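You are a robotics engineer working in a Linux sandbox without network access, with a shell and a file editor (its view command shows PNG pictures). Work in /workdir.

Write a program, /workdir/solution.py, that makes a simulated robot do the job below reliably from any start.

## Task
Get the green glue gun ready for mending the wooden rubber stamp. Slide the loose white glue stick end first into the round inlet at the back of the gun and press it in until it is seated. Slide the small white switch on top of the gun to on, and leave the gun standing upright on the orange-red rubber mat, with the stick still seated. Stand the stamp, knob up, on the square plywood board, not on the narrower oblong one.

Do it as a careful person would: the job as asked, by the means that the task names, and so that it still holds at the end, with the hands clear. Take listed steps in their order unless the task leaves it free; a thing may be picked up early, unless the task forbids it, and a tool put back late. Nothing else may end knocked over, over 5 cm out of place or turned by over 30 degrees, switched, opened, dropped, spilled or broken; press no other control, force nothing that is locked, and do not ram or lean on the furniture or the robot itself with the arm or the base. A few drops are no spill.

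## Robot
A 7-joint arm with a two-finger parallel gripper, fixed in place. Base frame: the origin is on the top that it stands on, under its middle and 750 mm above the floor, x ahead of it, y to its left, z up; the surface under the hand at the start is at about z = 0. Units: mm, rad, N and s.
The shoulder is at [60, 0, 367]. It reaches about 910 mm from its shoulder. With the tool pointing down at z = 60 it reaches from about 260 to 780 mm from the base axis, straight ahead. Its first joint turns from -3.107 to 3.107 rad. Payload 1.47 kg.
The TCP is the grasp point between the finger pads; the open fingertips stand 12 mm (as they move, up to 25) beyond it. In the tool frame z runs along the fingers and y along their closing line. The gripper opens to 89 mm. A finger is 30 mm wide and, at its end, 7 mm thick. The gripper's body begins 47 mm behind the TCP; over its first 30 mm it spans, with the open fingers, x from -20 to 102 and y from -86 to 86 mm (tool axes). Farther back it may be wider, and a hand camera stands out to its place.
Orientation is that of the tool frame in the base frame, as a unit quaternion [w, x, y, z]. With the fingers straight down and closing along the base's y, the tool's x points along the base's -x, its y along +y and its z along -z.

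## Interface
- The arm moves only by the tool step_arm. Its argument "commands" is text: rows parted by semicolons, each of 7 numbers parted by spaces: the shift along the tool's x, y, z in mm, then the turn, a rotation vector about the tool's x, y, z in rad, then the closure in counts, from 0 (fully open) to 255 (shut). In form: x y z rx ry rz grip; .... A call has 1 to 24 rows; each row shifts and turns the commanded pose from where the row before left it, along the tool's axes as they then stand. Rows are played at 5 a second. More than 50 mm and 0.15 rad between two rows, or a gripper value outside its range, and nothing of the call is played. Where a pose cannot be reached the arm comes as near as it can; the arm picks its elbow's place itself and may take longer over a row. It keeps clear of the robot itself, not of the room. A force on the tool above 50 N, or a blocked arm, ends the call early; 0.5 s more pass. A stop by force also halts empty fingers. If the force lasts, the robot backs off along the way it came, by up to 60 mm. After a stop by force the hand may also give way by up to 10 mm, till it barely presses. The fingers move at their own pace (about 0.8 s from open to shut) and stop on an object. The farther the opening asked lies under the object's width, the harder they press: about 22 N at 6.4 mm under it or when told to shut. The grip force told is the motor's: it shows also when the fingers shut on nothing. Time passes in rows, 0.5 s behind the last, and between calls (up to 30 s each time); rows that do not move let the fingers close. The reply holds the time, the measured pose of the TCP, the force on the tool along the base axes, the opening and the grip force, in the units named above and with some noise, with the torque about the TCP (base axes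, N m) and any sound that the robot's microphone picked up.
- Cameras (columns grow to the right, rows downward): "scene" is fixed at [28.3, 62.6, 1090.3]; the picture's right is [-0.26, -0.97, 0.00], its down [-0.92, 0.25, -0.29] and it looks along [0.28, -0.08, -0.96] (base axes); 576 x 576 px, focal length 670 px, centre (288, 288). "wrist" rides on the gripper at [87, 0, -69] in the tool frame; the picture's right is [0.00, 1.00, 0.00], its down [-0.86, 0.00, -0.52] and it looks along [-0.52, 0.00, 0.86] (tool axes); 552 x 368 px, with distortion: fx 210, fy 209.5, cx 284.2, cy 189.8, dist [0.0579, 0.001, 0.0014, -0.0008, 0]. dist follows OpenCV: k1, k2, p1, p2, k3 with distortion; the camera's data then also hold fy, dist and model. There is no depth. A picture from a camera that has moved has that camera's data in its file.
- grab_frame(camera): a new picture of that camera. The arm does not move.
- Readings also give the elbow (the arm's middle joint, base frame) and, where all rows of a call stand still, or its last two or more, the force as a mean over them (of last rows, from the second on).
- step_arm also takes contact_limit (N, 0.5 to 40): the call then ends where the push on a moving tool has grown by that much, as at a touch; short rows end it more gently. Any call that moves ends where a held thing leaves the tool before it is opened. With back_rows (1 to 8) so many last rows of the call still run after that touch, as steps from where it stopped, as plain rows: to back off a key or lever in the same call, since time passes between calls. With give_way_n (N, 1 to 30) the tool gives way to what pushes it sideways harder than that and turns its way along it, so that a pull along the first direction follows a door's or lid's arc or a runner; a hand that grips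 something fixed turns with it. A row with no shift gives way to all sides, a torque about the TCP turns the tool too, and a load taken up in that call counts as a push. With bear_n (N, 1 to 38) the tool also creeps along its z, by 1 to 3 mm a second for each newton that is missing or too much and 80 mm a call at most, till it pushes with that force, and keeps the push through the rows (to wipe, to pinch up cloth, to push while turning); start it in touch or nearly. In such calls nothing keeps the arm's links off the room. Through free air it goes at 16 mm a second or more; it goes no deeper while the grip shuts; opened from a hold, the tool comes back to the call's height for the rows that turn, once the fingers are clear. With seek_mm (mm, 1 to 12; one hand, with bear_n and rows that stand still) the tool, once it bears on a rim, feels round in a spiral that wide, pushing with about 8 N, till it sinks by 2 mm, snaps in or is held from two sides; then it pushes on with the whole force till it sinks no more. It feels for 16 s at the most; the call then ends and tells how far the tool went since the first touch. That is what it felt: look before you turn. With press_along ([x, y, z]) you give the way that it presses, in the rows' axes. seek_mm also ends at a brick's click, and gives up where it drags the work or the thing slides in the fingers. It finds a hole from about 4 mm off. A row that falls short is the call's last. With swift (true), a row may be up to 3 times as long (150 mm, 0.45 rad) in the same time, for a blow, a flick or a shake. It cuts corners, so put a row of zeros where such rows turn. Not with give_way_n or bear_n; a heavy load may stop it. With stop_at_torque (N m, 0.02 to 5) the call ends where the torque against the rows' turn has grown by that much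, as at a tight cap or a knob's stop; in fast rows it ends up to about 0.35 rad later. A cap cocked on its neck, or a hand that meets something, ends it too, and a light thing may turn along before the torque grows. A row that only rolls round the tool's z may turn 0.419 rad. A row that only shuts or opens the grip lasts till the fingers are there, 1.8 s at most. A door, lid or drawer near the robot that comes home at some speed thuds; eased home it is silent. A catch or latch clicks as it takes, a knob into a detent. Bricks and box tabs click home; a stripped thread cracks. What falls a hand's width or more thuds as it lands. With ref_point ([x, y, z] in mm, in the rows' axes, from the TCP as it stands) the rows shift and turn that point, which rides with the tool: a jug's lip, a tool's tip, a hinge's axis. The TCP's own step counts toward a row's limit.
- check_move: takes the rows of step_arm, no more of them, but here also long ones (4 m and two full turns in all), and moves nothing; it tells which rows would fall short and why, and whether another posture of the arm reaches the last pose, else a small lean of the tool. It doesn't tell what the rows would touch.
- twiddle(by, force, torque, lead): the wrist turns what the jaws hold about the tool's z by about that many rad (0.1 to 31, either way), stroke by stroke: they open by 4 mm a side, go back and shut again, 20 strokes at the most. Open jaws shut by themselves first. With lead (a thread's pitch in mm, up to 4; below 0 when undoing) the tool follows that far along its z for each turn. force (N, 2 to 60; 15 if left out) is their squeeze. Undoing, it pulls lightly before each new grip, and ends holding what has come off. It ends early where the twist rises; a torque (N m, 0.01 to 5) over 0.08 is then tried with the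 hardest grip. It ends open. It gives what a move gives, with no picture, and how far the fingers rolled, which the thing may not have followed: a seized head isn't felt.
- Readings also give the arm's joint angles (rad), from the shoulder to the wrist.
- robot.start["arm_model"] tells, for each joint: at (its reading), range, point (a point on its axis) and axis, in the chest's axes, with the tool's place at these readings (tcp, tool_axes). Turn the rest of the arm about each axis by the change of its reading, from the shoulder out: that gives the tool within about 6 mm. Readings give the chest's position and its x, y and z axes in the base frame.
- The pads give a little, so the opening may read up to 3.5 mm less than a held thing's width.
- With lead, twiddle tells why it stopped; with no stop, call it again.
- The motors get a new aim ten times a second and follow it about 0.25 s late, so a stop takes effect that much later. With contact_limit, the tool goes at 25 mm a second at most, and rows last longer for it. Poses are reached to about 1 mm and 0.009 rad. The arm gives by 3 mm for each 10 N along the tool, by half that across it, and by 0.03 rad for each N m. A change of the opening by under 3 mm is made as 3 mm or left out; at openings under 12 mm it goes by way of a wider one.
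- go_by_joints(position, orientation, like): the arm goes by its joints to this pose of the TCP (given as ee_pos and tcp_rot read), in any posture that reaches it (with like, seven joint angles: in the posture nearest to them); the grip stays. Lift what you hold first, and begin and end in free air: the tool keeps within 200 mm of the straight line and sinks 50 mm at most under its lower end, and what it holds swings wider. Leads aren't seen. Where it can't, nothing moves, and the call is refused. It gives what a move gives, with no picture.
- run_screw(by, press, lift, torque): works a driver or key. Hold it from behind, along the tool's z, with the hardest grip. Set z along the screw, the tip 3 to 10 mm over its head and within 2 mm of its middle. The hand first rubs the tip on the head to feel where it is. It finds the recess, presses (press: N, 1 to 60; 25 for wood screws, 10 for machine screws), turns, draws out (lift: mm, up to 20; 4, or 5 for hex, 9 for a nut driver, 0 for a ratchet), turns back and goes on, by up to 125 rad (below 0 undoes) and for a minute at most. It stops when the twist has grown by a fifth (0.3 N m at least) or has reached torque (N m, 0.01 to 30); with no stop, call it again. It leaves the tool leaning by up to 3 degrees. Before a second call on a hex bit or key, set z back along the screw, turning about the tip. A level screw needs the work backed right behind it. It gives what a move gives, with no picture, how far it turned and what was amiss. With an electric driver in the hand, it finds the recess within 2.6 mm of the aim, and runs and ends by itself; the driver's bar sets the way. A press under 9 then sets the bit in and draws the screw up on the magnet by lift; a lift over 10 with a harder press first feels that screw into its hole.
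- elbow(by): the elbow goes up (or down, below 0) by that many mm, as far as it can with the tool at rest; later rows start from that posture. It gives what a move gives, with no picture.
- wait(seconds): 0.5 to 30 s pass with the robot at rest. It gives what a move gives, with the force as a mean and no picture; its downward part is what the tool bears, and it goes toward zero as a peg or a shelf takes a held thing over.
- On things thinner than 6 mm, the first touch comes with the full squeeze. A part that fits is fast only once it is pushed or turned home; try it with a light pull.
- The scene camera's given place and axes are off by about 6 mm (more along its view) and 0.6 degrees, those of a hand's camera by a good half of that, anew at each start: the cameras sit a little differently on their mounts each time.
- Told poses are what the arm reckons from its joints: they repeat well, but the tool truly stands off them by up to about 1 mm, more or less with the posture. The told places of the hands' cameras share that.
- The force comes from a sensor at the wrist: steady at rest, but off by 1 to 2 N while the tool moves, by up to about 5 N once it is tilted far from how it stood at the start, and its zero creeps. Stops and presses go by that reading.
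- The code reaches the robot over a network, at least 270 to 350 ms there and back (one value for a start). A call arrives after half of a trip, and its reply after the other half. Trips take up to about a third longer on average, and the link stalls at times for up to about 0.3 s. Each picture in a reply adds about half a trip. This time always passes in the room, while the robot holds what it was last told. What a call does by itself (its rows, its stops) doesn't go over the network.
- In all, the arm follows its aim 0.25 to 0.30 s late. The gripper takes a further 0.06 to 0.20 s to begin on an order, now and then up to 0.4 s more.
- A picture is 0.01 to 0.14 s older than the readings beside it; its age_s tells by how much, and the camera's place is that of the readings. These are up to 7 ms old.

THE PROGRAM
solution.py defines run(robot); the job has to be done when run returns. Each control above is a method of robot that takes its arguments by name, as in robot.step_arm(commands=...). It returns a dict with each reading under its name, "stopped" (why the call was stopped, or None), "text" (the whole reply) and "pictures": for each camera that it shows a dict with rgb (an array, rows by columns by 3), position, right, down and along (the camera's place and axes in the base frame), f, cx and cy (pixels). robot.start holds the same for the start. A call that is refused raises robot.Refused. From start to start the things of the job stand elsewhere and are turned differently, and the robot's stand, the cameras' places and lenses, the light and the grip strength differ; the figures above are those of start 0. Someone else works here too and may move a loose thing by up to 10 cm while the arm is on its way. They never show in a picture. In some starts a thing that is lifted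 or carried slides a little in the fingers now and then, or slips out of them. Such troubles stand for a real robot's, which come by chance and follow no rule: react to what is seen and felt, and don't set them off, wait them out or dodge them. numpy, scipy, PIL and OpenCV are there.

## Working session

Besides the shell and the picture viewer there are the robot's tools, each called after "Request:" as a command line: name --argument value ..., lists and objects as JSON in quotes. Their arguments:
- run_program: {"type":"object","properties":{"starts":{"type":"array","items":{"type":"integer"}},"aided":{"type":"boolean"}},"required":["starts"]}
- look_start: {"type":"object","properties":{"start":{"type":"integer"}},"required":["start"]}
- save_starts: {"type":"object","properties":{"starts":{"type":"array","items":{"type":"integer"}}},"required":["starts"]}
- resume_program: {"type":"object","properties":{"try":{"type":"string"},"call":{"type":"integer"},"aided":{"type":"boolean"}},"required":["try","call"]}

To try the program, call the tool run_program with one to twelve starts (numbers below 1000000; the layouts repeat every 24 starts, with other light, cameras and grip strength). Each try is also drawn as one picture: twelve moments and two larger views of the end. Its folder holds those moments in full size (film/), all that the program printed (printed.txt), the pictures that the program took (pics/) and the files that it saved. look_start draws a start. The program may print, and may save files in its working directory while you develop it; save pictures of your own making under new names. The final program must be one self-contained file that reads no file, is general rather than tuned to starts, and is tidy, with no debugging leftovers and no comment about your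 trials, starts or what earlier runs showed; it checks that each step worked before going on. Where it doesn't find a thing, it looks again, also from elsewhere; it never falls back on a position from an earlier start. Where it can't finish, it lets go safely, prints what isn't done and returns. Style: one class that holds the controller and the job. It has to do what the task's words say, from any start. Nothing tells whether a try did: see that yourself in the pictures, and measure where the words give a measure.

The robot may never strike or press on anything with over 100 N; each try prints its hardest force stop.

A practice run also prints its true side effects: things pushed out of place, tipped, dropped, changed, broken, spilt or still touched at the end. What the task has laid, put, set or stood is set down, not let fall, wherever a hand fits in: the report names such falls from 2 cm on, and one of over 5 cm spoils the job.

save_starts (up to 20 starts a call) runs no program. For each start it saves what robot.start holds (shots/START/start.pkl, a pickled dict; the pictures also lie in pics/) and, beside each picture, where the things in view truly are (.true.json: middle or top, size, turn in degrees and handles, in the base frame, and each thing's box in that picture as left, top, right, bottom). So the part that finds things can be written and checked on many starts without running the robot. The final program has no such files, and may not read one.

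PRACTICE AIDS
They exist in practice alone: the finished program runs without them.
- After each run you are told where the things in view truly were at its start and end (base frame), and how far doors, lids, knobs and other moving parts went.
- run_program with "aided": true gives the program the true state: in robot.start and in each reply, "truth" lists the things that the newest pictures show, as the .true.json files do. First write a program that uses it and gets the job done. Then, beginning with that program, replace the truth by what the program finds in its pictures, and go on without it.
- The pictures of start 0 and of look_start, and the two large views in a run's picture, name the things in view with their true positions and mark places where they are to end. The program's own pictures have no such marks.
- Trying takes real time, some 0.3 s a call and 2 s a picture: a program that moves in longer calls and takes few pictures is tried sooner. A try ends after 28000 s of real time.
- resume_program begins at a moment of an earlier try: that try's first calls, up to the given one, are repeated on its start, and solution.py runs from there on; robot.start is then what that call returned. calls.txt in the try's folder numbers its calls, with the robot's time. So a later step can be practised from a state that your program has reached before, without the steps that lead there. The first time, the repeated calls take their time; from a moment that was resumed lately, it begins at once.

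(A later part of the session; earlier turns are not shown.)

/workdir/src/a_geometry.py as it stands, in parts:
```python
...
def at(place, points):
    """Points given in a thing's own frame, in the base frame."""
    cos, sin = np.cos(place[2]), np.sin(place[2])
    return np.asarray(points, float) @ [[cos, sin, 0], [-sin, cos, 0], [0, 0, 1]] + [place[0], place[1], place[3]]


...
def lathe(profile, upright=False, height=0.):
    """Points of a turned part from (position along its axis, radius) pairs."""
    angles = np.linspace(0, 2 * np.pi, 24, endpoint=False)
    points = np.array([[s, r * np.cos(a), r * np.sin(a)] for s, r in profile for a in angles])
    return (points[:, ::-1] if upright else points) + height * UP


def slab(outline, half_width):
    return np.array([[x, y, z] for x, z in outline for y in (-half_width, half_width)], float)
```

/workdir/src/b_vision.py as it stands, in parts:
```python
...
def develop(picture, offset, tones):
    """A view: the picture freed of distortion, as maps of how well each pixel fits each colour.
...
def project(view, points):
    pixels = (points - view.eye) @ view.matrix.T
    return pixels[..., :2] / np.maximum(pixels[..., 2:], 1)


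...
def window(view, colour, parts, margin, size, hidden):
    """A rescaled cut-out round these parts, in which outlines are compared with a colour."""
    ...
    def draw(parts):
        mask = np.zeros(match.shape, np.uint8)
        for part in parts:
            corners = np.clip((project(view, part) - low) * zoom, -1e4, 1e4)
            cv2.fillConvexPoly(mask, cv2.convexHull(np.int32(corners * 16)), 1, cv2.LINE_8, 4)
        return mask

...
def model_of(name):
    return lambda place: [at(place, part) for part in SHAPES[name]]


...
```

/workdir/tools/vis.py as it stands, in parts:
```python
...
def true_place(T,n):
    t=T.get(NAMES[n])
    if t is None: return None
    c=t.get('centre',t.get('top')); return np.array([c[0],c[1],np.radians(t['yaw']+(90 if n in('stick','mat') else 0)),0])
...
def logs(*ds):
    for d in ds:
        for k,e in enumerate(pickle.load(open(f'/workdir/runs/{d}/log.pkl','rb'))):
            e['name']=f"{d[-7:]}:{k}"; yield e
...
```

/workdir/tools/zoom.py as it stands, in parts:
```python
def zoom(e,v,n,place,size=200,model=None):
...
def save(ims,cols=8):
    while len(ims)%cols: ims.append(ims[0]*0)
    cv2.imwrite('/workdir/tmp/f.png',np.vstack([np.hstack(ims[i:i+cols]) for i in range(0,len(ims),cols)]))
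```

```bash
cd /workdir && cat src/d_job.py
```

```text
CRUISE = 230.          # height of the TCP at which the empty hand clears everything on the table
FINGERTIP = 25.        # how far the nearly shut fingers reach beyond the TCP
FINGER_EDGE = 15.      # half a finger's width
STICK_TIP = 65.        # how far the held stick reaches out from the TCP, towards the camera
SEATED = STICK_LENGTH - BORE_DEPTH
LEAST_QUALITY = {'stick': .45, 'gun': .3, 'stamp': .4, 'board': .55, 'mat': .3}


class GlueGunJob:
    """Drives the arm and does the job. A step that goes wrong raises RuntimeError and is tried afresh."""

    def __init__(self, robot):
        self.robot = robot
        self.note(robot.start)
        self.aim = self.pose                  # the pose last commanded, from which rows count
        self.grip = 0
        self.offset = np.zeros(3)             # the hand camera's shift on its mount
        self.tones = {'wrist': [], 'scene': []}
        self.places = {}                      # where each thing was last seen
        self.decoys = []                      # look-alikes, as (name, place)
        self.clutter = np.zeros(CELLS, np.float32)
        self.held = None                      # the thing in the hand and the TCP's height when it stands
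        self.pressed = False
        self.undone = ['seat the glue stick', 'switch the gun on', 'stand the gun on the mat', 'stand the stamp on the board']

    # Moving

    def note(self, reply):
        w, x, y, z = reply['tcp_rot']
        self.pose = np.array(reply['ee_pos'], float), Rotation.from_quat([x, y, z, w]).as_matrix()
        self.reply = reply
        return reply

    def rows(self, path, step, angle):
        """Rows that lead through a list of poses, each with the pose at which it ends."""
        rows, (point, axes) = [], self.aim
        for goal, goal_axes in path:
            rotation = turn_between(axes, goal_axes)
            count = int(max(1, np.ceil(np.linalg.norm(goal - point) / step), np.ceil(np.linalg.norm(rotation) / angle)))
            shift = (goal - point) / count
            for _ in range(count):
                text = ' '.join(f'{value:.4f}' for value in [*axes.T @ shift, *rotation / count])
                point, axes = point + shift, axes @ turn(rotation / count)
                rows.append((f'{text} {self.grip}', (point, axes)))
        return rows

    def reachable(self, path):
        rows = self.rows(path[::-(len(path) // 16 + 1)][::-1], 1000, 3.)
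        return not self.robot.check_move(commands='; '.join(text for text, _ in rows)).get('would fall short')

    def follow(self, path, step=45., angle=.14, touch=None):
        """Move through a list of poses. With touch (N), stop at a contact and tell whether there was one."""
        rows = self.rows(path, step, angle)
        options = {'contact_limit': touch} if touch else {}
        for first in range(0, len(rows), 24):
            texts, poses = zip(*rows[first:first + 24])
            self.note(self.robot.step_arm(commands='; '.join(texts), **options))
            point, axes = poses[-1]
            rotation = turn_between(axes, self.pose[1])
            if self.reply['stopped'] or np.linalg.norm(self.pose[0] - point) > 5 or np.linalg.norm(rotation) > .05:
                self.aim = self.pose
                if touch and self.reply['stopped']:
                    return True
                raise RuntimeError(f"the arm stopped short: {self.reply['stopped'] or 'out of reach'}")
        self.aim = (point + self.pose[0]) / 2, axes @ turn(rotation / 2)
        return False

    def shift(self, vector, **options):
        return self.follow([(self.aim[0] + vector, self.aim[1])], **options)

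    def settle(self, goal, tolerance=.4):
        """Work off what is left between the measured pose and a goal close by."""
        for _ in range(4):
            error, rotation = goal[0] - self.pose[0], turn_between(self.pose[1], goal[1])
            if np.linalg.norm(error) < tolerance and np.linalg.norm(rotation) < tolerance / 70:
                break
            self.follow([(self.aim[0] + error, self.aim[1] @ turn(rotation))], step=15)

    def open_to(self, opening):
        self.grip = int(np.clip(255 * (1 - opening / 88.8), 0, 255))
        self.follow([self.aim])

    def way_to(self, goal, cruise=CRUISE):
        """Poses that lead up, round the robot and down to the goal, without winding up the wrist."""
        start, end = to_polar(self.aim, -self.reply['joint angles'][6]), to_polar(goal)
        if abs(end[3] - start[3]) > 5 and abs(end[3]) > 2.9:
            end = to_polar(goal, start[3])
        corners = [start, start.copy(), end.copy(), end]
        for corner in corners[1:3]:
            corner[2] = max(corner[2], cruise)
        path = []
        for first, second in zip(corners, corners[1:]):
            change = second - first
            count = np.ceil(max(np.hypot(change[0] * max(first[1], second[1]), np.hypot(*change[1:3])) / 44,
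                                (abs(change[0] + change[3]) + np.hypot(*change[4:])) / .135, abs(change[3]) / .2))
            path += [from_polar(first + change * share) for share in np.linspace(0, 1, int(count) + 1)[1:]]
        return path or [goal]

    def travel(self, goal, cruise=CRUISE):
        self.follow(self.way_to(goal, cruise))

    def unwind(self, goal):
        """Go to a high pose by the joints, into a posture with the elbow up and room to move."""
        x, y, z, w = Rotation.from_matrix(goal[1]).as_quat()
        azimuth, _, _, roll = to_polar(goal)[:4]
        try:
            self.note(self.robot.go_by_joints(position=goal[0].tolist(), orientation=[w, x, y, z],
                                              like=[float(azimuth), -.2, 0, 2.3, 0, 1.1, float(-roll)]))
            self.aim = self.pose
        except self.robot.Refused:
            self.travel(goal, 330)

    # Looking

    def look(self, camera='wrist'):
        picture = self.robot.grab_frame(camera=camera)['pictures'][camera]
        return develop(picture, self.pose[1] @ self.offset if camera == 'wrist' else 0, self.tones[camera])

    def overlook(self, azimuth, radius=350):
        return from_polar([azimuth, radius, 340, 0, 0, -.3])

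    def survey(self):
        """Look over the table with both cameras, find all the things and map the clutter."""
        self.open_to(88.8)
        if self.pose[0][2] < 300:
            self.travel(self.overlook(to_polar(self.pose)[0]))
        side = 1 if self.pose[0][1] > 0 else -1
        stations = [(1.25, 320), (.7, 400), (.3, 290), (-.1, 430), (-.55, 300), (-1.1, 370)]
        near, poses, far = [], [], []
        for index, (azimuth, radius) in enumerate(stations[::side]):
            (self.travel if index else self.unwind)(self.overlook(azimuth, radius))
            near.append(self.look())
            poses.append(self.pose)
            if index in (0, len(stations) - 1):
                far.append(self.look('scene'))
        change = np.median([camera_offset(view, pose)[1] for view, pose in zip(near, poses)], axis=0)
        self.offset = self.offset + change
        for view, pose in zip(near, poses):
            view.eye += pose[1] @ change
        for name in SHAPES:
            seen = [(quality * weight, place) for views, weight in ((near, 1), (far, .6)) for view in views
                    for quality, place in self.candidates(view, name) if quality > LEAST_QUALITY[name] - .1]
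            self.places.pop(name, None)
            if seen:
                self.places[name] = max(seen, key=lambda one: one[0] + sum(
                    quality ** 2 for quality, place in seen if apart(place, one[1]) < 35))[1]
        self.clutter = clutter_heights(near, self.places)

    def candidates(self, view, name):
        return [(quality, place) for quality, place in find(view, name)
                if not any(name == kind and apart(place, decoy) < 25 for kind, decoy in self.decoys)]

    def lies_on(self, place, name, points, margin):
        if name not in self.places:
            return False
        local = within(self.places[name], at(place, points))
        return (abs(local[:, :2]) < SHAPES[name][0][:, :2].max(axis=0) - margin).all()

    def see(self, name, view):
        """Bring a thing's place up to date from a view; tells whether the view shows it."""
        known = self.places[name]
        quality, place = refine(view, name, known)
        if quality < LEAST_QUALITY[name] + .15 or apart(place, known) > 10:
            others = [entry for entry in self.candidates(view, name) if apart(entry[1], known) < 220]
            quality, place = max([(quality, place)] + others, key=lambda entry: entry[0])
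        if quality < LEAST_QUALITY[name]:
            return False
        supports = [SHAPES[flat][0][0, 2] for flat in ('mat', 'board')
                    if name in BODIES and self.lies_on(place, flat, [[-30 * (name == 'gun'), 0, 0]], 0)]
        if place[3] != max(supports, default=0):
            place = refine(view, name, [*place[:3], max(supports, default=0)])[1]
        self.places[name] = place
        return True

    def locate(self, name):
        """Look at a thing from close by. Where it is not seen, look from other sides, then all over again."""
        for _ in range(2):
            for roll, height in ((0, CRUISE), (.9, 290), (-.9, 290)) if name in self.places else ():
                place = self.places[name]
                azimuth = bearing(place[:2] - ARM_AXIS[:2])
                point = at(place, [0, 0, 0]) + 45 * heading(azimuth + roll)
                self.travel(from_polar([bearing(point - ARM_AXIS), np.clip(apart(point, ARM_AXIS), 250, 680), height, roll, 0, 0]))
                if self.see(name, self.look()):
                    return self.places[name]
            if name in self.places:
                self.decoys.append((name, self.places[name]))
            self.survey()
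            self.decoys = [entry for entry in self.decoys if name in self.places or entry[0] != name]
        raise RuntimeError(f'the {name} is not to be found')

    def close_in(self, name, grasp, opening, stand_off):
        """Hover over a grasp till a picture shows the thing where the hand expects it."""
        self.open_to(opening)
        self.travel(self.above(name, grasp, stand_off))
        before = self.places[name]
        view = self.look()
        if not self.see(name, view) or apart(self.places[name], before) > 12:
            raise RuntimeError(f'the {name} is no longer where it was')
        symmetry = 2 * np.pi if name == 'gun' else np.pi
        change = (self.places[name][2] - before[2] + symmetry / 2) % symmetry - symmetry / 2
        self.places[name][2] = before[2] + change
        if abs(change) > .25:
            raise RuntimeError(f'the {name} has turned')

    def above(self, name, grasp, height):
        point, axes = tool_at(self.places[name], grasp)
        return point - height * axes[:, 2], axes

    # Gripping and carrying

    def crowding(self, heights, pose, opening):
        return intrusion(heights, pose[0] + hand_points(opening) @ pose[1].T) + cramp(pose)

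    def first_in_reach(self, options, what):
        """The cheapest of some (cost, path, choice) whose path the arm can follow."""
        for _, path, choice in sorted(options, key=lambda option: option[0])[:14]:
            if self.reachable(path()):
                return choice
        raise RuntimeError(f'{what} is out of reach')

    def pick(self, name, grasp, widths):
        """Come down on a thing and shut the fingers; they have to end within the given widths."""
        self.follow([self.above(name, grasp, 45)])
        self.settle(self.above(name, grasp, 45), 1.)
        goal = self.above(name, grasp, 0)
        if self.follow([(goal[0] + self.aim[0] - self.pose[0], goal[1])], step=5, touch=6):
            self.shift(-40 * goal[1][:, 2])
            raise RuntimeError(f'the fingers met something on their way down to the {name}')
        self.settle(goal, .7)
        self.open_to(0)
        self.held = name, self.pose[0][2] - self.places[name][3]
        if not widths[0] < self.reply['opening'] < widths[1]:
            raise RuntimeError(f'the fingers have missed the {name}')
        self.width = self.reply['opening']

    def check_hold(self):
        if self.reply['opening'] < self.width / 2:
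            name, self.held = self.held[0], None
            raise RuntimeError(f'the {name} has slipped out of the fingers')

    def plan_route(self, name, grasp, goals, lifts):
        """The ways to carry a thing to one of some (cost, place), as (cost, poses, place), cheapest first."""
        heights = height_map(self.clutter, self.places, name)
        load = np.vstack([UNDERSIDES[name], grasp[0] + hand_points(30) @ grasp[1].T])
        start, options = self.places[name], []
        for cost, goal in goals:
            cost += 2 * intrusion(heights, at(goal, load))
            for lift in lifts:
                for bulge in range(-150, 151, 30):
                    way = route(start, goal, lift, bulge)
                    wrists = np.array([at(place, grasp[0] - 220 * grasp[1][:, 2]) for place in way[::2]])
                    tight = np.clip(225 - apart(wrists.T, ARM_AXIS), 0, None).mean()
                    depths = intrusion(heights, np.array([at(place, load) for place in way]))
                    options.append((cost + depths.mean() + depths.max() / 2 + tight + abs(bulge) / 40 + lift / 5, way, goal))
        return sorted(options, key=lambda option: option[0])

    def carry(self, name, grasp, way, goal, step, angle):
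        self.follow([tool_at(way[0], grasp)], step=8)
        self.check_hold()
        path = [tool_at(place, grasp) for place in way[1:]]
        self.follow(path, step, angle)
        self.check_hold()
        self.places[name] = np.array([*goal[:2], way[-1][2], goal[3]])
        self.set_down(goal[3])

    def set_down(self, height):
        """Lower the held thing till it stands on a support of this height, let go and draw back."""
        name, standing = self.held
        rest = height + standing
        if not self.shift((rest + 6 - self.pose[0][2]) * UP, step=5, touch=6):
            self.shift((rest - 1.5 - self.pose[0][2]) * UP, step=1.5, touch=5)
        self.open_to(self.width + 8)
        self.open_to(self.width + 26)
        self.held = None
        self.shift(-70 * self.aim[1][:, 2], step=20)

    # The glue stick

    def over_gun(self, x, z, flip=0):
        return tool_at(self.places['gun'], (np.array([x, 0., z]), downward(flip)))

    def fetch_stick(self):
        place, gun = self.locate('stick'), self.places['gun']
        heights = height_map(self.clutter, self.places, 'stick')
        options = []
        for flip in (0, np.pi):
            for tip in (STICK_TIP, STICK_TIP - 8, STICK_TIP + 7):
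                grasp = (STICK_LENGTH / 2 - tip) * heading(flip) + (FINGERTIP + 1.5) * UP, downward(flip)
                pose = tool_at(place, grasp)
                swing = abs(to_polar(pose)[3] - to_polar(self.over_gun(-100, 0))[3])
                cost = self.crowding(heights, pose, 28) + 2 * swing + abs(tip - STICK_TIP)
                options.append((cost, lambda pose=pose: self.way_to(pose), (grasp, tip)))
        grasp, tip = self.first_in_reach(options, 'the stick')
        self.close_in('stick', grasp, 28, 85)
        self.pick('stick', grasp, (7, 13))
        return np.array([tip, 0, self.held[1] - STICK_RADIUS, 0])

    def insert_stick(self):
        hold = self.fetch_stick()
        self.shift(25 * UP, step=8)
        self.check_hold()
        quality, hold = stick_in_hand(self.look(), self.pose, hold, (3, 1, 0, 0))
        self.travel(self.over_gun(-45, 180), 180)
        self.check_hold()
        view = self.look()
        self.debug_hold(view, hold)
        if not self.see('gun', view):
            raise RuntimeError('the gun is no longer where it was')
        for rise in (0, 1.5, -1.5, 3, -3):
            if self.enter(hold, rise):
                break
        else:
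            raise RuntimeError('the stick does not enter the inlet')
        self.follow([self.at_inlet(hold, FINGER_EDGE + 6 - hold[0], rise)], step=4, touch=6)
        self.check_hold()
        self.open_to(24)
        self.held = None
        self.shift(40 * UP, step=15)

    def at_inlet(self, hold, gap, rise):
        """The pose at which the held stick's tip is this far before the inlet."""
        axes = downward(0) @ turn([0, -hold[3], 0])
        return tool_at(self.places['gun'], (np.array([INLET_X - gap, 0, BORE_Z + .2 + rise]) - axes @ hold[:3], axes))

    def line_up(self, hold):
        """Measure the gun's back and the stick's tip in one picture; gives how far the gun was off."""
        view = self.look()
        quality, hold[:] = stick_in_hand(view, self.pose, hold, (2, 1, 0, 0))
        before = self.places['gun']
        quality, self.places['gun'] = refine(view, 'gun', before, (2, 2, 0, 0))
        return within(before, at(self.places['gun'], [0, 0, 0]))

    def enter(self, hold, rise):
        """Bring the stick's tip a little way into the inlet; a tip that misses pushes the gun along."""
        point, axes = self.at_inlet(hold, 12, rise)
        if self.pose[0][2] > point[2] + 20:
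            self.follow([(np.array([*point[:2], self.aim[0][2]]), axes), (point + 35 * UP, axes)], step=25)
        if self.follow([(point, axes)], step=5, touch=5):
            raise RuntimeError('the stick met something behind the gun')
        self.check_hold()
        self.line_up(hold)
        self.settle(self.at_inlet(hold, 4, rise))
        self.line_up(hold)
        self.settle(self.at_inlet(hold, 3, rise), .3)
        self.shift(10 * heading(self.places['gun'][2]), step=2)
        self.check_hold()
        view = self.look()
        before = self.places['gun']
        self.places['gun'] = refine(view, 'gun', before, (2, 2, 0, 0))[1]
        return within(before, at(self.places['gun'], [0, 0, 0]))[0] < 3.5

    def press_stick(self, length):
        """Push the stick's end with the shut fingers till the gun itself gives."""
        behind = INLET_X - FINGER_EDGE
        height = BORE_Z - 11 + FINGERTIP
        self.open_to(0)
        self.travel(self.over_gun(behind - length - 9, height + 35), 170)
        if self.follow([self.over_gun(behind - length - 9, height)], step=5, touch=5):
            raise RuntimeError('the fingers met something behind the stick')
        self.settle(self.over_gun(behind - length - 7, height), .8)
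        self.follow([self.over_gun(behind - SEATED - 2, height)], step=4)
        self.follow([self.over_gun(behind - SEATED + 3, height)], step=1)
        self.debug_force()
        self.follow([self.over_gun(behind - SEATED - 6, height)], step=3)
        self.pressed = True

    # The switch

    def slide_switch(self, travel, bear_down):
        """Push the switch from behind, or, where that has not done, drag it under a light pressure."""
        self.open_to(0)
        if bear_down:
            start, height, stroke = SWITCH_X + travel, 121 + FINGERTIP, SWITCH_STROKE - travel + 2
            self.travel(self.over_gun(start, height + 8), 170)
            self.follow([self.over_gun(start, height - 4)], step=1, touch=4)
        else:
            start, height, stroke = SWITCH_X + travel - 6.5 - FINGER_EDGE - 5, 114 + FINGERTIP, SWITCH_STROKE - travel + 7.5
            self.travel(self.over_gun(start, height + 15), 170)
            if self.follow([self.over_gun(start, height)], step=3, touch=4):
                raise RuntimeError('the fingers met something behind the switch')
            self.settle(self.over_gun(start, height), .6)
        ahead = heading(self.places['gun'][2])
        self.shift(stroke * ahead, step=1.5)
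        self.debug_force()
        self.shift(4 * UP - (0 if bear_down else 4) * ahead, step=3)

    # The gun

    def inspect_gun(self):
        """Look at the gun from above; gives how far the stick stands out and how far the switch is slid."""
        for _ in range(3):
            if 'gun' not in self.places:
                self.locate('gun')
            flip = 0 if abs(to_polar(self.over_gun(-20, 0))[3]) < 3.2 else np.pi
            self.travel(self.over_gun(-30, CRUISE))
            self.open_to(88.8)
            before, view = self.places['gun'], self.look()
            if not self.see('gun', view):
                self.locate('gun')
            elif apart(before, self.places['gun']) < 15 and abs(wrap(before[2] - self.places['gun'][2])) < .2:
                travel = switch_travel(view, self.places['gun'])
                if travel is not None:
                    return stick_in_gun(view, self.places['gun']), travel
        raise RuntimeError('the gun cannot be made out')

    def move_gun(self):
        gun = self.places['gun']
        azimuth = bearing(gun[:2] - ARM_AXIS[:2])
        views = []
        for side in (.25, -.35):
            self.travel(self.overlook(azimuth + side, np.clip(apart(gun, ARM_AXIS), 320, 480)))
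            views.append(self.look())
        anchor, winding = trace_cord(views, gun)
        mat = self.locate('mat')
        away = gun[2] + winding
        away += wrap(bearing(at(mat, [0, 0, 0]) - anchor) - away)
        goals = []
        for turns in range(-2, 3):
            angle = gun[2] + wrap(2 * (mat[2] - gun[2])) / 2 + turns * np.pi
            twist = max(0, abs(angle - away) - 1.4)
            for along in (0, -15, 15, -28, 28) if twist < 1 else ():
                goal = np.array([*(at(mat, [0, 0, 0]) + along * heading(angle))[:2], angle, 6])
                goals.append((150 * twist + 3 * abs(angle - gun[2]) + abs(along) / 4, goal))
        options = []
        for flip in (0, np.pi):
            grasp = np.array([-43., 0, 87]), downward(flip)
            roll = to_polar(tool_at(gun, grasp))[3]
            for cost, way, goal in self.plan_route('gun', grasp, goals, (28, 55, 90))[:40:4]:
                end = roll + goal[2] - gun[2] - bearing(goal[:2] - ARM_AXIS[:2]) + azimuth
                cost += 100 * max(0, abs(end) - 2.8, abs(roll) - 2.8)
                options.append((cost, lambda grasp=grasp, way=way: self.way_to(tool_at(gun, grasp)) + [
                    tool_at(place, grasp) for place in way], (grasp, way, goal)))
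        grasp, way, goal = self.first_in_reach(options, 'the way to the mat')
        self.debug_plan(winding, anchor, way, goal)
        self.close_in('gun', grasp, 62, 125)
        self.pick('gun', grasp, (26, 37))
        way = way + np.linspace(1, 0, len(way))[:, None] * [*(self.places['gun'] - gun)[:3], 0]
        self.carry('gun', grasp, way, goal, 16, .1)

    def prepare_gun(self):
        """Do whichever of the gun's steps is next; tells whether all of them hold."""
        length, travel = self.inspect_gun()
        self.debug_state(length, travel)
        seated = length is not None and length < SEATED + 2 and self.pressed
        on = travel > SWITCH_STROKE - 2
        placed = self.lies_on(self.places['gun'], 'mat', UNDERSIDES['gun'][:11], 6)
        if length is None:
            self.pressed = False
            self.insert_stick()
        elif not seated:
            self.places.pop('stick', None)
            self.press_stick(length)
        elif not on:
            self.slides += 1
            self.slide_switch(travel, self.slides % 2 == 0)
        elif not placed:
            self.move_gun()
        return seated and on and placed

    # The stamp

    def stand_stamp(self):
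        """Carry the stamp to the board unless it stands there; tells whether it does."""
        board = self.locate('board')
        stamp = self.locate('stamp')
        if self.lies_on(stamp, 'board', UNDERSIDES['stamp'], 2):
            return True
        heights = height_map(self.clutter, self.places, 'stamp')
        azimuth = bearing(stamp[:2] - ARM_AXIS[:2])
        swing = bearing(board[:2] - ARM_AXIS[:2]) - azimuth
        goals = [(3 * abs(extra), np.array([*board[:2], stamp[2] + swing + extra, 5])) for extra in (0, .7, -.7, 1.4, -1.4)]
        options = []
        for roll in (0, .6, -.6, 1.2, -1.2, 1.8, -1.8, 2.4, -2.4):
            for lean in (0, .2, .4, .55):
                axes = turn((azimuth - stamp[2]) * UP) @ downward(roll, (0, lean, 0))
                grasp = 64 * UP - 8 * axes[:, 2], axes
                pose = tool_at(stamp, grasp)
                cost, goal = min(((cost + self.crowding(heights, tool_at(goal, grasp), 52), goal) for cost, goal in goals),
                                 key=lambda entry: entry[0])
                cost += self.crowding(heights, pose, 52) + 3 * abs(roll) + 20 * lean
                options.append((cost, lambda pose=pose, grasp=grasp, goal=goal: self.way_to(pose) + [
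                    tool_at(place, grasp) for place in route(stamp, goal, 20, 0)[-1:]], grasp))
        grasp = self.first_in_reach(options, 'the stamp')
        self.close_in('stamp', grasp, 54, 85)
        self.pick('stamp', grasp, (21, 31))
        options = [(cost, lambda way=way: [tool_at(place, grasp) for place in way], (way, goal))
                   for cost, way, goal in self.plan_route('stamp', grasp, goals, (18, 45, 90, 135))[:120:4]]
        way, goal = self.first_in_reach(options, 'the way to the board')
        self.debug_plan(0, 0, way, goal)
        self.carry('stamp', grasp, way, goal, 25, .12)
        return False

    # The whole job

    def recover(self):
        """Put down whatever is in the hand, where it is, and lift the hand clear."""
        if self.held and self.reply['opening'] > 4:
            self.set_down(0)
        self.held = None

    def attempt(self, step, tries):
        for _ in range(tries):
            try:
                if step():
                    return True
            except (RuntimeError, self.robot.Refused) as trouble:
                print(f'Trying again: {trouble}.')
                self.recover()
        return False

    def run(self):
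        self.slides = 0
        self.survey()
        done = self.attempt(self.prepare_gun, 9), self.attempt(self.stand_stamp, 4)
        self.travel(self.overlook(to_polar(self.pose)[0]))
        print(done)


def run(robot):
    GlueGunJob(robot).run()
```

```bash
cd /workdir && cat runs/020_start10/dev.txt | cut -c1-220; cat tools/vis.py; cat tools/zoom.py; cat tools/sheet.py
```

```text
[19] survey offset [-1.4  0.5 -0.9] stick [ 1.2 -1.5  0.2] gun [-4.4  1.2 -0.8] stamp [ 1.5 -1.1  0. ] board [-0.3 -2.4  0.1] mat [ 2.4 -1.3  0.6]
[19] > inspect_gun
[33]   see #8 gun True q=0.80 shift 3.1 err [-1.5  0.1  0.2]
[33] state length None true -211.9 switch 1.5 true 0.0 tilt 0
[33] > insert_stick
[37]   see #9 stick True q=0.87 shift 1.3 err [ 1.9 -0.4  0.2]
[37]   plan the stick checks 1 cost 0.5
[45]   see #10 stick True q=0.92 shift 1.6 err [ 0.4 -0.8  0.1]
[56]   picked stick 10.3 [328.6  66.7  26.6] polar [ 2.1 -0.   0. ] j [ 2.2 -0.6 -2.3  2.7 -1.6  0.4 -1. ]
[61]   hold [65.3 -0.6 21.1  0. ] 0.5 [66.4 -1.  17.6  0. ]
[61]   see #12 gun True q=0.79 shift 0.2 err [-1.6  0.3  0. ]
[66]   line_up #13 [6. 0. 0.] hold [64.6 -0.4 21.1  0. ] err [4.3 0.4 0. ] stick [473.0, -212.0, 95.0]
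[71]   line_up #14 [0.  0.3 0. ] hold [63.2 -0.8 21.1  0. ] err [4.4 0.7 0. ] stick [468.0, -198.0, 95.0]
[79]   enter 0 True F [-0.1, -0.3, -0.3]
[85] > inspect_gun
[89]   see #16 gun True q=0.79 shift 6.0 err [-1.4  0.2  0.1]
[89] state length 46.8 true 51.8 switch 1.7 true 0.0 tilt 0
[89] > press_stick
[104]   force [-1.9 -0.   0. ]
[105] > inspect_gun
[110]   see #17 gun True q=0.80 shift 1.9 err [-1.4  0.3  0.3]
[110] state length 37.9 true 40.1 switch 2.0 true 0.0 tilt 0
[110] > slide_switch
[119]   force [-1.4  0.  -0.6]
[120] > inspect_gun
[124]   see #18 gun True q=0.80 shift 0.4 err [-1.   0.1  0.4]
[124] state length 37.8 true 40.1 switch 10.9 true 8.9 tilt 0
[124] > move_gun
[134]   see #21 mat True q=0.96 shift 2.3 err [ 0.1 -1.8  0.8]
[134]   plan the way to the mat checks 1 cost 13.9
[134]   route wind 8.2 anchor [ 622.4 -431.2    0. ] lift 34.0 turn 24.4 mid [ 345.8 -170.3] goal [ 251.2 -224.5]
[139]   see #22 gun True q=0.70 shift 2.9 err [-3.8  0.8  0.4]
[148]   picked gun 29.7 [ 439.5 -119.4   87.1] polar [-0.9 -0.  -0. ] j [ 0.2  0.3 -0.5  2.5  0.4  0.4  0.6]
[159]    reply [ 282.3 -253.7   93.8] F [0.1, -0.4, -3.0] op 29.7 stopped in row 6: the force on the tool changed by as much as was asked; the commanded pose now lies on the row's line, as far along as the tool got ["sto
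[164] > inspect_gun
[173]   see #23 gun True q=0.69 shift 2.8 err [-0.6  0.2 -0.2]
[173] state length 37.0 true 39.6 switch 11.4 true 8.9 tilt 0
[173] > stand_stamp
[182]   see #24 board True q=1.00 shift 1.3 err [ 0.5 -1.3  0.3]
[186]   see #25 stamp True q=0.95 shift 0.3 err [ 1.7 -0.9 -0.5]
[186]   plan the stamp checks 1 cost 2.1
[190]   see #26 stamp True q=0.97 shift 0.3 err [ 1.5 -0.6 -0.7]
[202]   picked stamp 27.6 [187.7 324.7  72.3] polar [-0.  0. -0.] j [ 0.7  0.3  0.4  2.7 -0.5  0.3  0.4]
[202]   plan the way to the board checks 1 cost 13.8
[202]   route wind 0.0 anchor 0 lift 23.0 turn -13.9 mid [235.6 133.5] goal [437.4  96.6]
[217] > stand_stamp
[219]   see #27 board True q=1.00 shift 0.2 err [ 0.6 -1.5  0.5]
[221]   see #28 stamp False q=-0.38 shift 0.0 err [ 0.3  0.8 -0.5]
[225]   see #29 stamp False q=-0.71 shift 0.0 err [ 0.3  0.8 -0.5]
[229]   see #30 stamp False q=-0.42 shift 0.0 err [ 0.3  0.8 -0.5]
[253] survey offset [-1.4  0.4 -1.1] stick [ 995.  -254.8   89.9] gun [-1.2  1.1 -1.3] stamp [220.5 345.   -1.5] board [ 1.1 -2.3  0.3] mat [2.8 0.3 0.4]
[265]   see #39 stamp True q=0.47 shift 31.1 err [238.  370.7 -66.8]
[265]   plan the stamp checks 1 cost 1.8
[271]   see #40 stamp False q=0.35 shift 0.0 err [238.  370.7 -66.8]
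[271] > recover
[271] > stand_stamp
[275]   see #41 board True q=1.00 shift 1.2 err [ 0.6 -1.2  0.2]
[279]   see #42 stamp False q=0.39 shift 0.0 err [238.  370.7 -66.8]
[283]   see #43 stamp True q=0.44 shift 15.9 err [230.  384.4 -21.3]
[283]   plan the stamp checks 1 cost 1.8
[289]   see #44 stamp False q=0.37 shift 0.0 err [230.  384.4 -21.3]
[289] > recover
[289] > stand_stamp
[294]   see #45 board True q=1.00 shift 0.4 err [ 0.8 -1.5  0.4]
[298]   see #46 stamp False q=0.34 shift 0.0 err [230.  384.4 -21.3]
[301]   see #47 stamp True q=0.47 shift 1.8 err [229.1 385.9 -20.9]
[301]   plan the stamp checks 1 cost 1.8
[308]   see #48 stamp True q=0.41 shift 18.4 err [236.3 369.  -65. ]
[308] > recover
[311] real 253.5
import sys,pickle,json,glob,numpy as np,cv2
for f in sorted(glob.glob('/workdir/src/[abc]_*.py')): exec(open(f).read())
NAMES={'stick':'hot melt stick','gun':'glue gun','stamp':'rubber stamp','board':'plywood coaster blank','mat':'iron rest'}
def true_place(T,n):
    t=T.get(NAMES[n])
    if t is None: return None
    c=t.get('centre',t.get('top')); return np.array([c[0],c[1],np.radians(t['yaw']+(90 if n in('stick','mat') else 0)),0])
def shots(ids=range(40)):
    for i in ids:
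        s=pickle.load(open(f'/workdir/shots/{i}/start.pkl','rb')); T={}
        for j in (i%24,i%24+24):
          for g in glob.glob(f'/workdir/shots/{j}/pics/*.true.json'):
            for t in json.load(open(g))['things']: T.setdefault(t['name'],t)
        for cam in ('scene','wrist'):
            w,x,y,z=s['tcp_rot']
            yield dict(name=f'{i}{cam[0]}',cam=cam,pic=s['pictures'][cam],truth=T,pose=(np.array(s['ee_pos']),Rotation.from_quat([x,y,z,w]).as_matrix()))
def logs(*ds):
    for d in ds:
        for k,e in enumerate(pickle.load(open(f'/workdir/runs/{d}/log.pkl','rb'))):
            e['name']=f"{d[-7:]}:{k}"; yield e
def paint(v):
    c=v.colour; out=np.zeros(v.inside.shape+(3,),np.float32)
    for n,col in dict(white=(255,255,255),green=(0,255,0),wood=(0,200,255),red=(0,0,255),dark=(160,60,0)).items(): out+=c[n][...,None]*np.float32(col)
    return np.clip(out*v.inside[...,None],0,255).astype(np.uint8)
def zoom(e,v,n,place,size=200,model=None):
    p=e['pic']; K=np.array([[p['f'],0,p['cx']],[0,p.get('fy',p['f']),p['cy']],[0,0,1]])
    im=cv2.undistort(p['rgb'],K,np.array(p['dist'])) if 'dist' in p else p['rgb']
    parts=(model or model_of)(n)(place); px=project(v,np.vstack(parts)); c=(px.min(0)+px.max(0))/2; r=np.ptp(px,axis=0).max()*.75+4; z=size/2/r
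    M=np.array([[z,0,-(c[0]-r)*z],[0,z,-(c[1]-r)*z]])
    a=cv2.warpAffine(im[...,::-1].copy(),M,(size,size),flags=cv2.INTER_CUBIC); b=cv2.warpAffine(paint(v),M,(size,size)); a2=a.copy()
    m=np.zeros((size,size),np.uint8)
    for part in parts: cv2.fillConvexPoly(m,cv2.convexHull(np.int32((project(v,part)-c+r)*z*16)),1,8,4)
    cs=cv2.findContours(m,cv2.RETR_LIST,cv2.CHAIN_APPROX_NONE)[0]
    cv2.drawContours(b,cs,-1,(255,0,255),1); cv2.drawContours(a2,cs,-1,(255,0,255),1)
    cv2.putText(a,e['name'][-10:],(2,12),0,.4,(0,255,255),1)
    return np.vstack([a,a2,b])
def save(ims,cols=8):
    while len(ims)%cols: ims.append(ims[0]*0)
    cv2.imwrite('/workdir/tmp/f.png',np.vstack([np.hstack(ims[i:i+cols]) for i in range(0,len(ims),cols)]))
import sys,pickle,cv2,numpy as np
# sheet.py run_dir [cols] [scale] [first] [last]
L=pickle.load(open(sys.argv[1]+'/log.pkl','rb')); cols=int(sys.argv[2]) if len(sys.argv)>2 else 3; sc=float(sys.argv[3]) if len(sys.argv)>3 else 1
a=int(sys.argv[4]) if len(sys.argv)>4 else 0; b=int(sys.argv[5]) if len(sys.argv)>5 else len(L)
ims=[]
for k,e in list(enumerate(L))[a:b]:
    im=e.get('drawn',e['pic']['rgb'])[...,::-1].copy()
    if im.shape[0]!=368: im=cv2.resize(im,(368,368),interpolation=cv2.INTER_AREA); im=np.pad(im,((0,0),(92,92),(0,0)))
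    im=cv2.resize(im,None,fx=sc,fy=sc,interpolation=cv2.INTER_AREA)
    cv2.putText(im,f"{k} {e['name']}",(3,14),0,0.5,(0,255,255),1); ims.append(im)
while len(ims)%cols: ims.append(ims[0]*0)
cv2.imwrite('tmp/sheet.png',np.vstack([np.hstack(ims[i:i+cols]) for i in range(0,len(ims),cols)]))
```

```bash
cd /workdir && cat > tools/t1.py <<'E'
exec(open('/workdir/tools/vis.py').read()); exec(open('/workdir/tools/zoom.py').read())
L=list(logs('020_start10'))
ims=[]
for k in (25,26,28,29,30,33,34,35):
    e=L[k]; v=develop(e['pic'], e['pose'][1]@e['offset'] if e['cam']=='wrist' else 0, list(e['tones']))
    p=true_place(e['truth'],'stamp'); 
    if k>27: p[3]=5
    ims.append(zoom(e,v,'stamp',p,240))
save(ims)
E
python tools/t1.py
```

```text
(no output)
```

View /workdir/tmp/f.png

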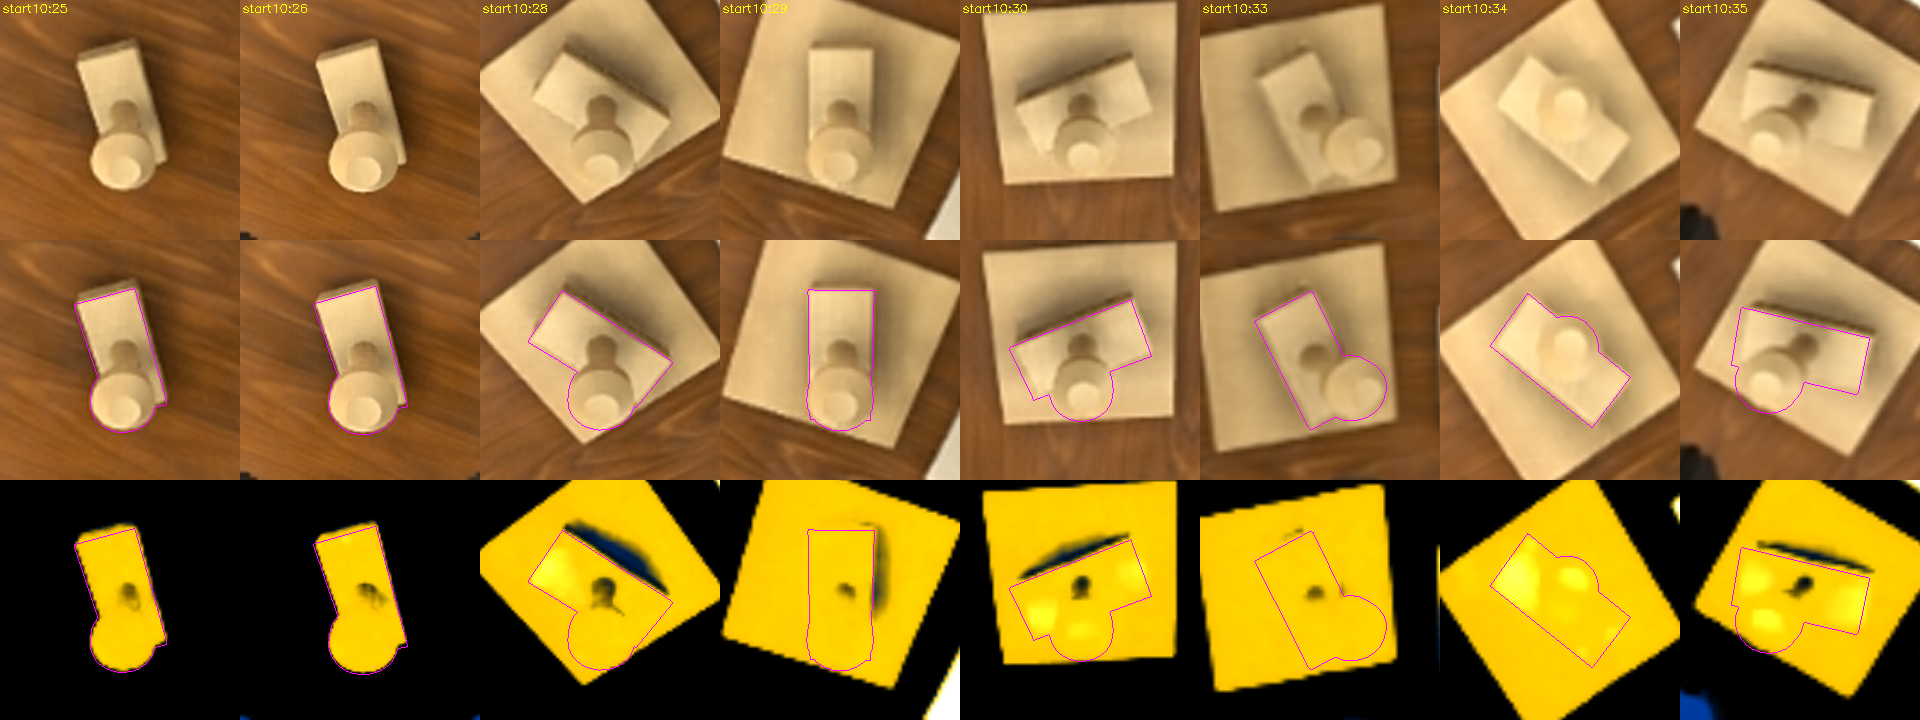

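```bash
cd /workdir && cat > tools/t1.py <<'E'
exec(open('/workdir/tools/vis.py').read()); exec(open('/workdir/tools/zoom.py').read())
L=list(logs('020_start10'))
ims=[]
for k in (8,12,13,14,15,16,22):
    e=L[k]; v=develop(e['pic'], e['pose'][1]@e['offset'] if e['cam']=='wrist' else 0, list(e['tones']))
    p=true_place(e['truth'],'gun'); 
    ims.append(zoom(e,v,'gun',p,280))
save(ims,7)
E
python tools/t1.py
```

```text
(no output)
```

View /workdir/tmp/f.png

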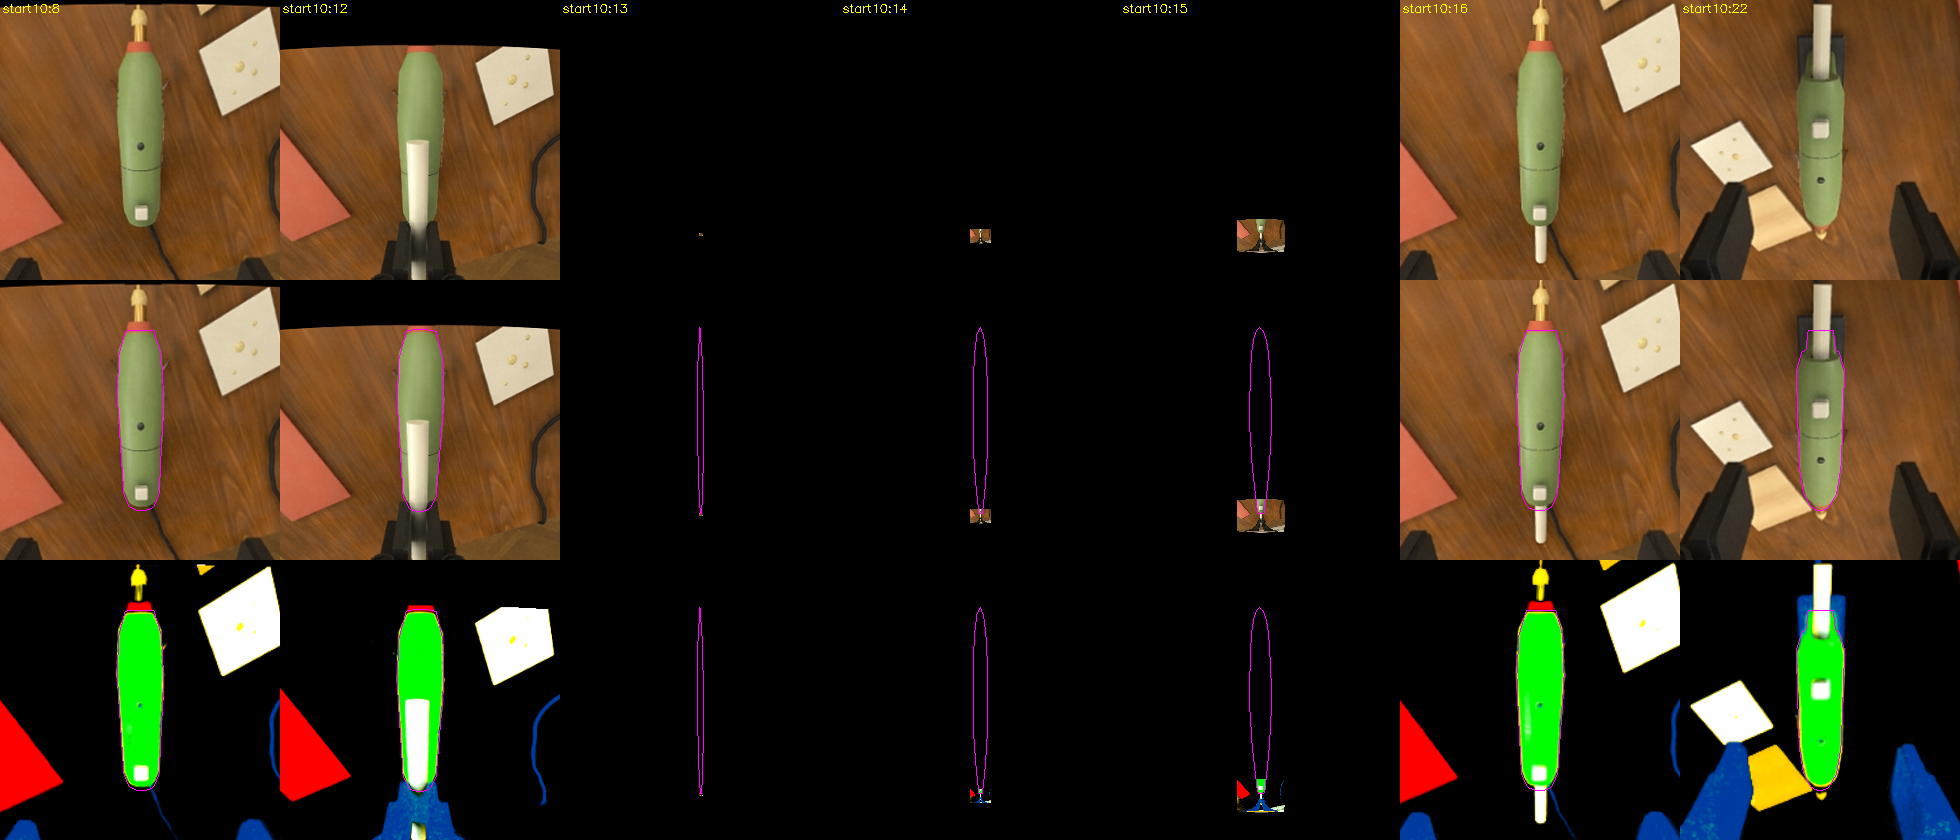

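```bash
cd /workdir && cat >> tools/zoom.py <<'E'
def und(e):
    p=e['pic']; K=np.array([[p['f'],0,p['cx']],[0,p.get('fy',p['f']),p['cy']],[0,0,1]])
    return (cv2.undistort(p['rgb'],K,np.array(p['dist'])) if 'dist' in p else p['rgb'])[...,::-1].copy()
def dev(e): return develop(e['pic'], e['pose'][1]@e['offset'] if e['cam']=='wrist' else 0, list(e['tones']))
def crop(e,v,groups,x0,y0,x1,y1,z=3):
    a=cv2.resize(und(e)[y0:y1,x0:x1],None,fx=z,fy=z,interpolation=cv2.INTER_CUBIC)
    for parts,col in zip(groups,[(255,0,255),(255,255,0),(0,0,255),(0,255,255)]):
        m=np.zeros(a.shape[:2],np.uint8)
        for part in parts: cv2.fillConvexPoly(m,cv2.convexHull(np.int32(np.clip((project(v,part)+.5-(x0,y0))*z-.5,-3e4,3e4)*16)),1,8,4)
        cv2.drawContours(a,cv2.findContours(m,cv2.RETR_LIST,cv2.CHAIN_APPROX_NONE)[0],-1,col,1)
    cv2.putText(a,e['name'][-10:],(2,12),0,.4,(0,255,255),1)
    return a
E
cat > tools/t1.py <<'E'
exec(open('/workdir/tools/vis.py').read()); exec(open('/workdir/tools/zoom.py').read())
L=list(logs('020_start10'))
ims=[]
for k in (11,13,14,15):
    e=L[k]; v=dev(e)
    p=true_place(e['truth'],'gun'); 
    st=[e['pose'][0]+(lathe([(-100,5.5),(0,5.5)])+[65,-.5,21.1])@e['pose'][1].T]
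    ims.append(crop(e,v,[model_of('gun')(p)[:1],st],204,0,364,280))
save(ims,4)
E
python tools/t1.py
```

```text
(no output)
```

View /workdir/tmp/f.png

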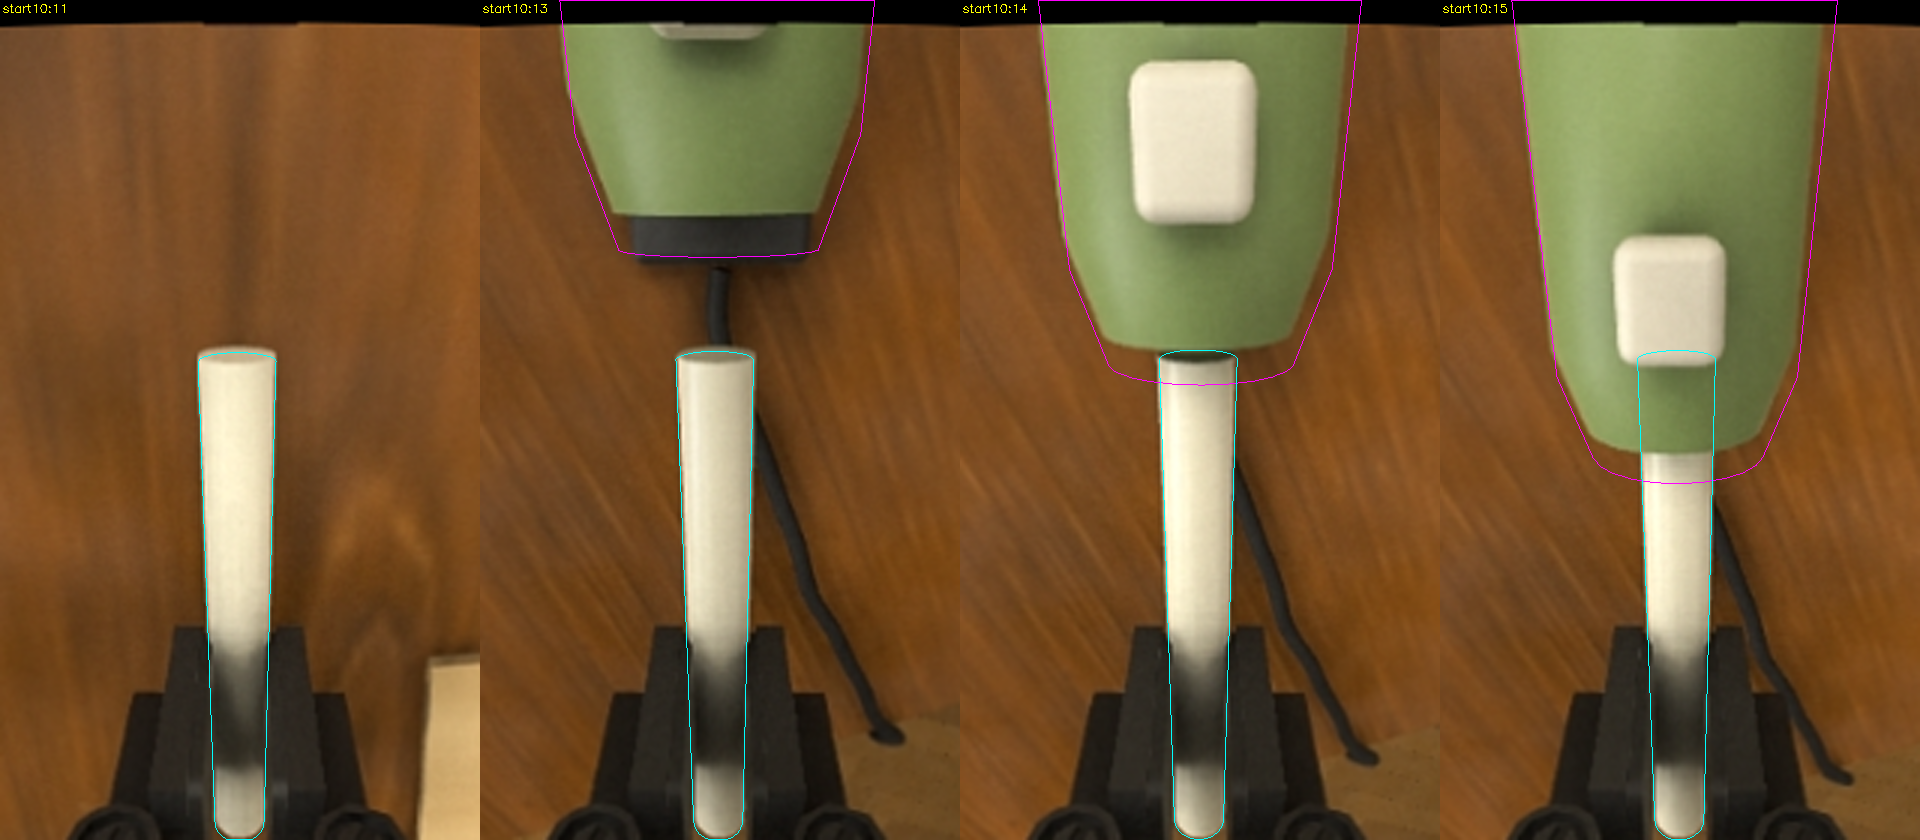

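```bash
cd /workdir && cat > tools/t_gun.py <<'E'
exec(open('/workdir/tools/vis.py').read()); exec(open('/workdir/tools/zoom.py').read())
L=[e for e in logs(*sys.argv[1:]) if e['cam']=='wrist' and e['offset'].any() and 'glue gun' in e['truth']]
def body(p):
    return [lathe([(p[0],p[1]),(p[2],p[3]),(0,p[4]),(25,p[5]),(p[6],p[7]),(p[8],p[9])],height=95),
            slab([(p[10],80),(p[11],55),(-38,53),(30,78)],p[12]), slab([(p[11],55),(p[13],8),(-46,8),(-40,55)],p[12])]
p0=np.array([-75,12.5,-63,16.3,17,17,47,14.5,61,9.5,-72,-70,11.5,-75.])
W=[]
for e in L:
    v=dev(e); g=true_place(e['truth'],'gun'); g[3]=6 if e['truth']['glue gun']['centre'][2]>63.5 else 0
    if e['name'].split(':')[0]!=L[0]['name'].split(':')[0] or True:
        px=project(v,at(g,[-60,0,95]))
        if not(30<px[0]<520 and 10<px[1]<340) or np.linalg.norm(at(g,[-60,0,95])-v.eye)>400: continue
        W.append((e['name'],g,window(v,'green',model_of('gun')(g),14,420,('dark','white'))))
print(len(W),[w[0] for w in W], L[0]['truth']['glue gun'], L[-1]['truth']['glue gun'], L[0]['truth'].get('glue gun switch'))
def loss(p):
    s=0
    for n,g,c in W:
        m=c.draw([at(g,q) for q in body(p)]); s-=cv2.mean(c.vote,m)[0]*cv2.countNonZero(m)
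    return s+20*np.sum((p-p0)**2)
r=minimize(loss,p0,method='Powell',options=dict(xtol=.05,maxfev=2500)); print(np.round(r.x,1),loss(p0),r.fun)
E
python tools/t_gun.py 020_start10
```

```text
16 ['start10:8', 'start10:9', 'start10:12', 'start10:13', 'start10:14', 'start10:15', 'start10:16', 'start10:17', 'start10:18', 'start10:19', 'start10:20', 'start10:21', 'start10:22', 'start10:23', 'start10:36', 'start10:37'] {'name': 'glue gun', 'centre': [422.0, -78.0, 56.0], 'size': [178.0, 66.0, 114.0], 'yaw': 111.0, 'tilt': 0, 'foot_top_z': [-1.0, 113.0]} {'name': 'glue gun', 'centre': [249.0, -222.0, 62.0], 'size': [178.0, 66.0, 114.0], 'yaw': 137.0, 'tilt': 0, 'foot_top_z': [5.0, 119.0]} {'name': 'glue gun switch', 'centre': [442.0, -130.0, 117.0], 'handles': [[442.0, -130.0, 119.0]], 'moves': 'slides', 'axis': [-0.36, 0.93, 0.0], 'now': 0.0, 'shut_open': [0.0, 9.0]}
[-75.4  12.4 -62.7  16.   16.7  17.   49.3  14.7  60.5   8.6 -71.9 -67.4
  11.9 -76.6] -296745.4713607157 -298292.7348416972
```

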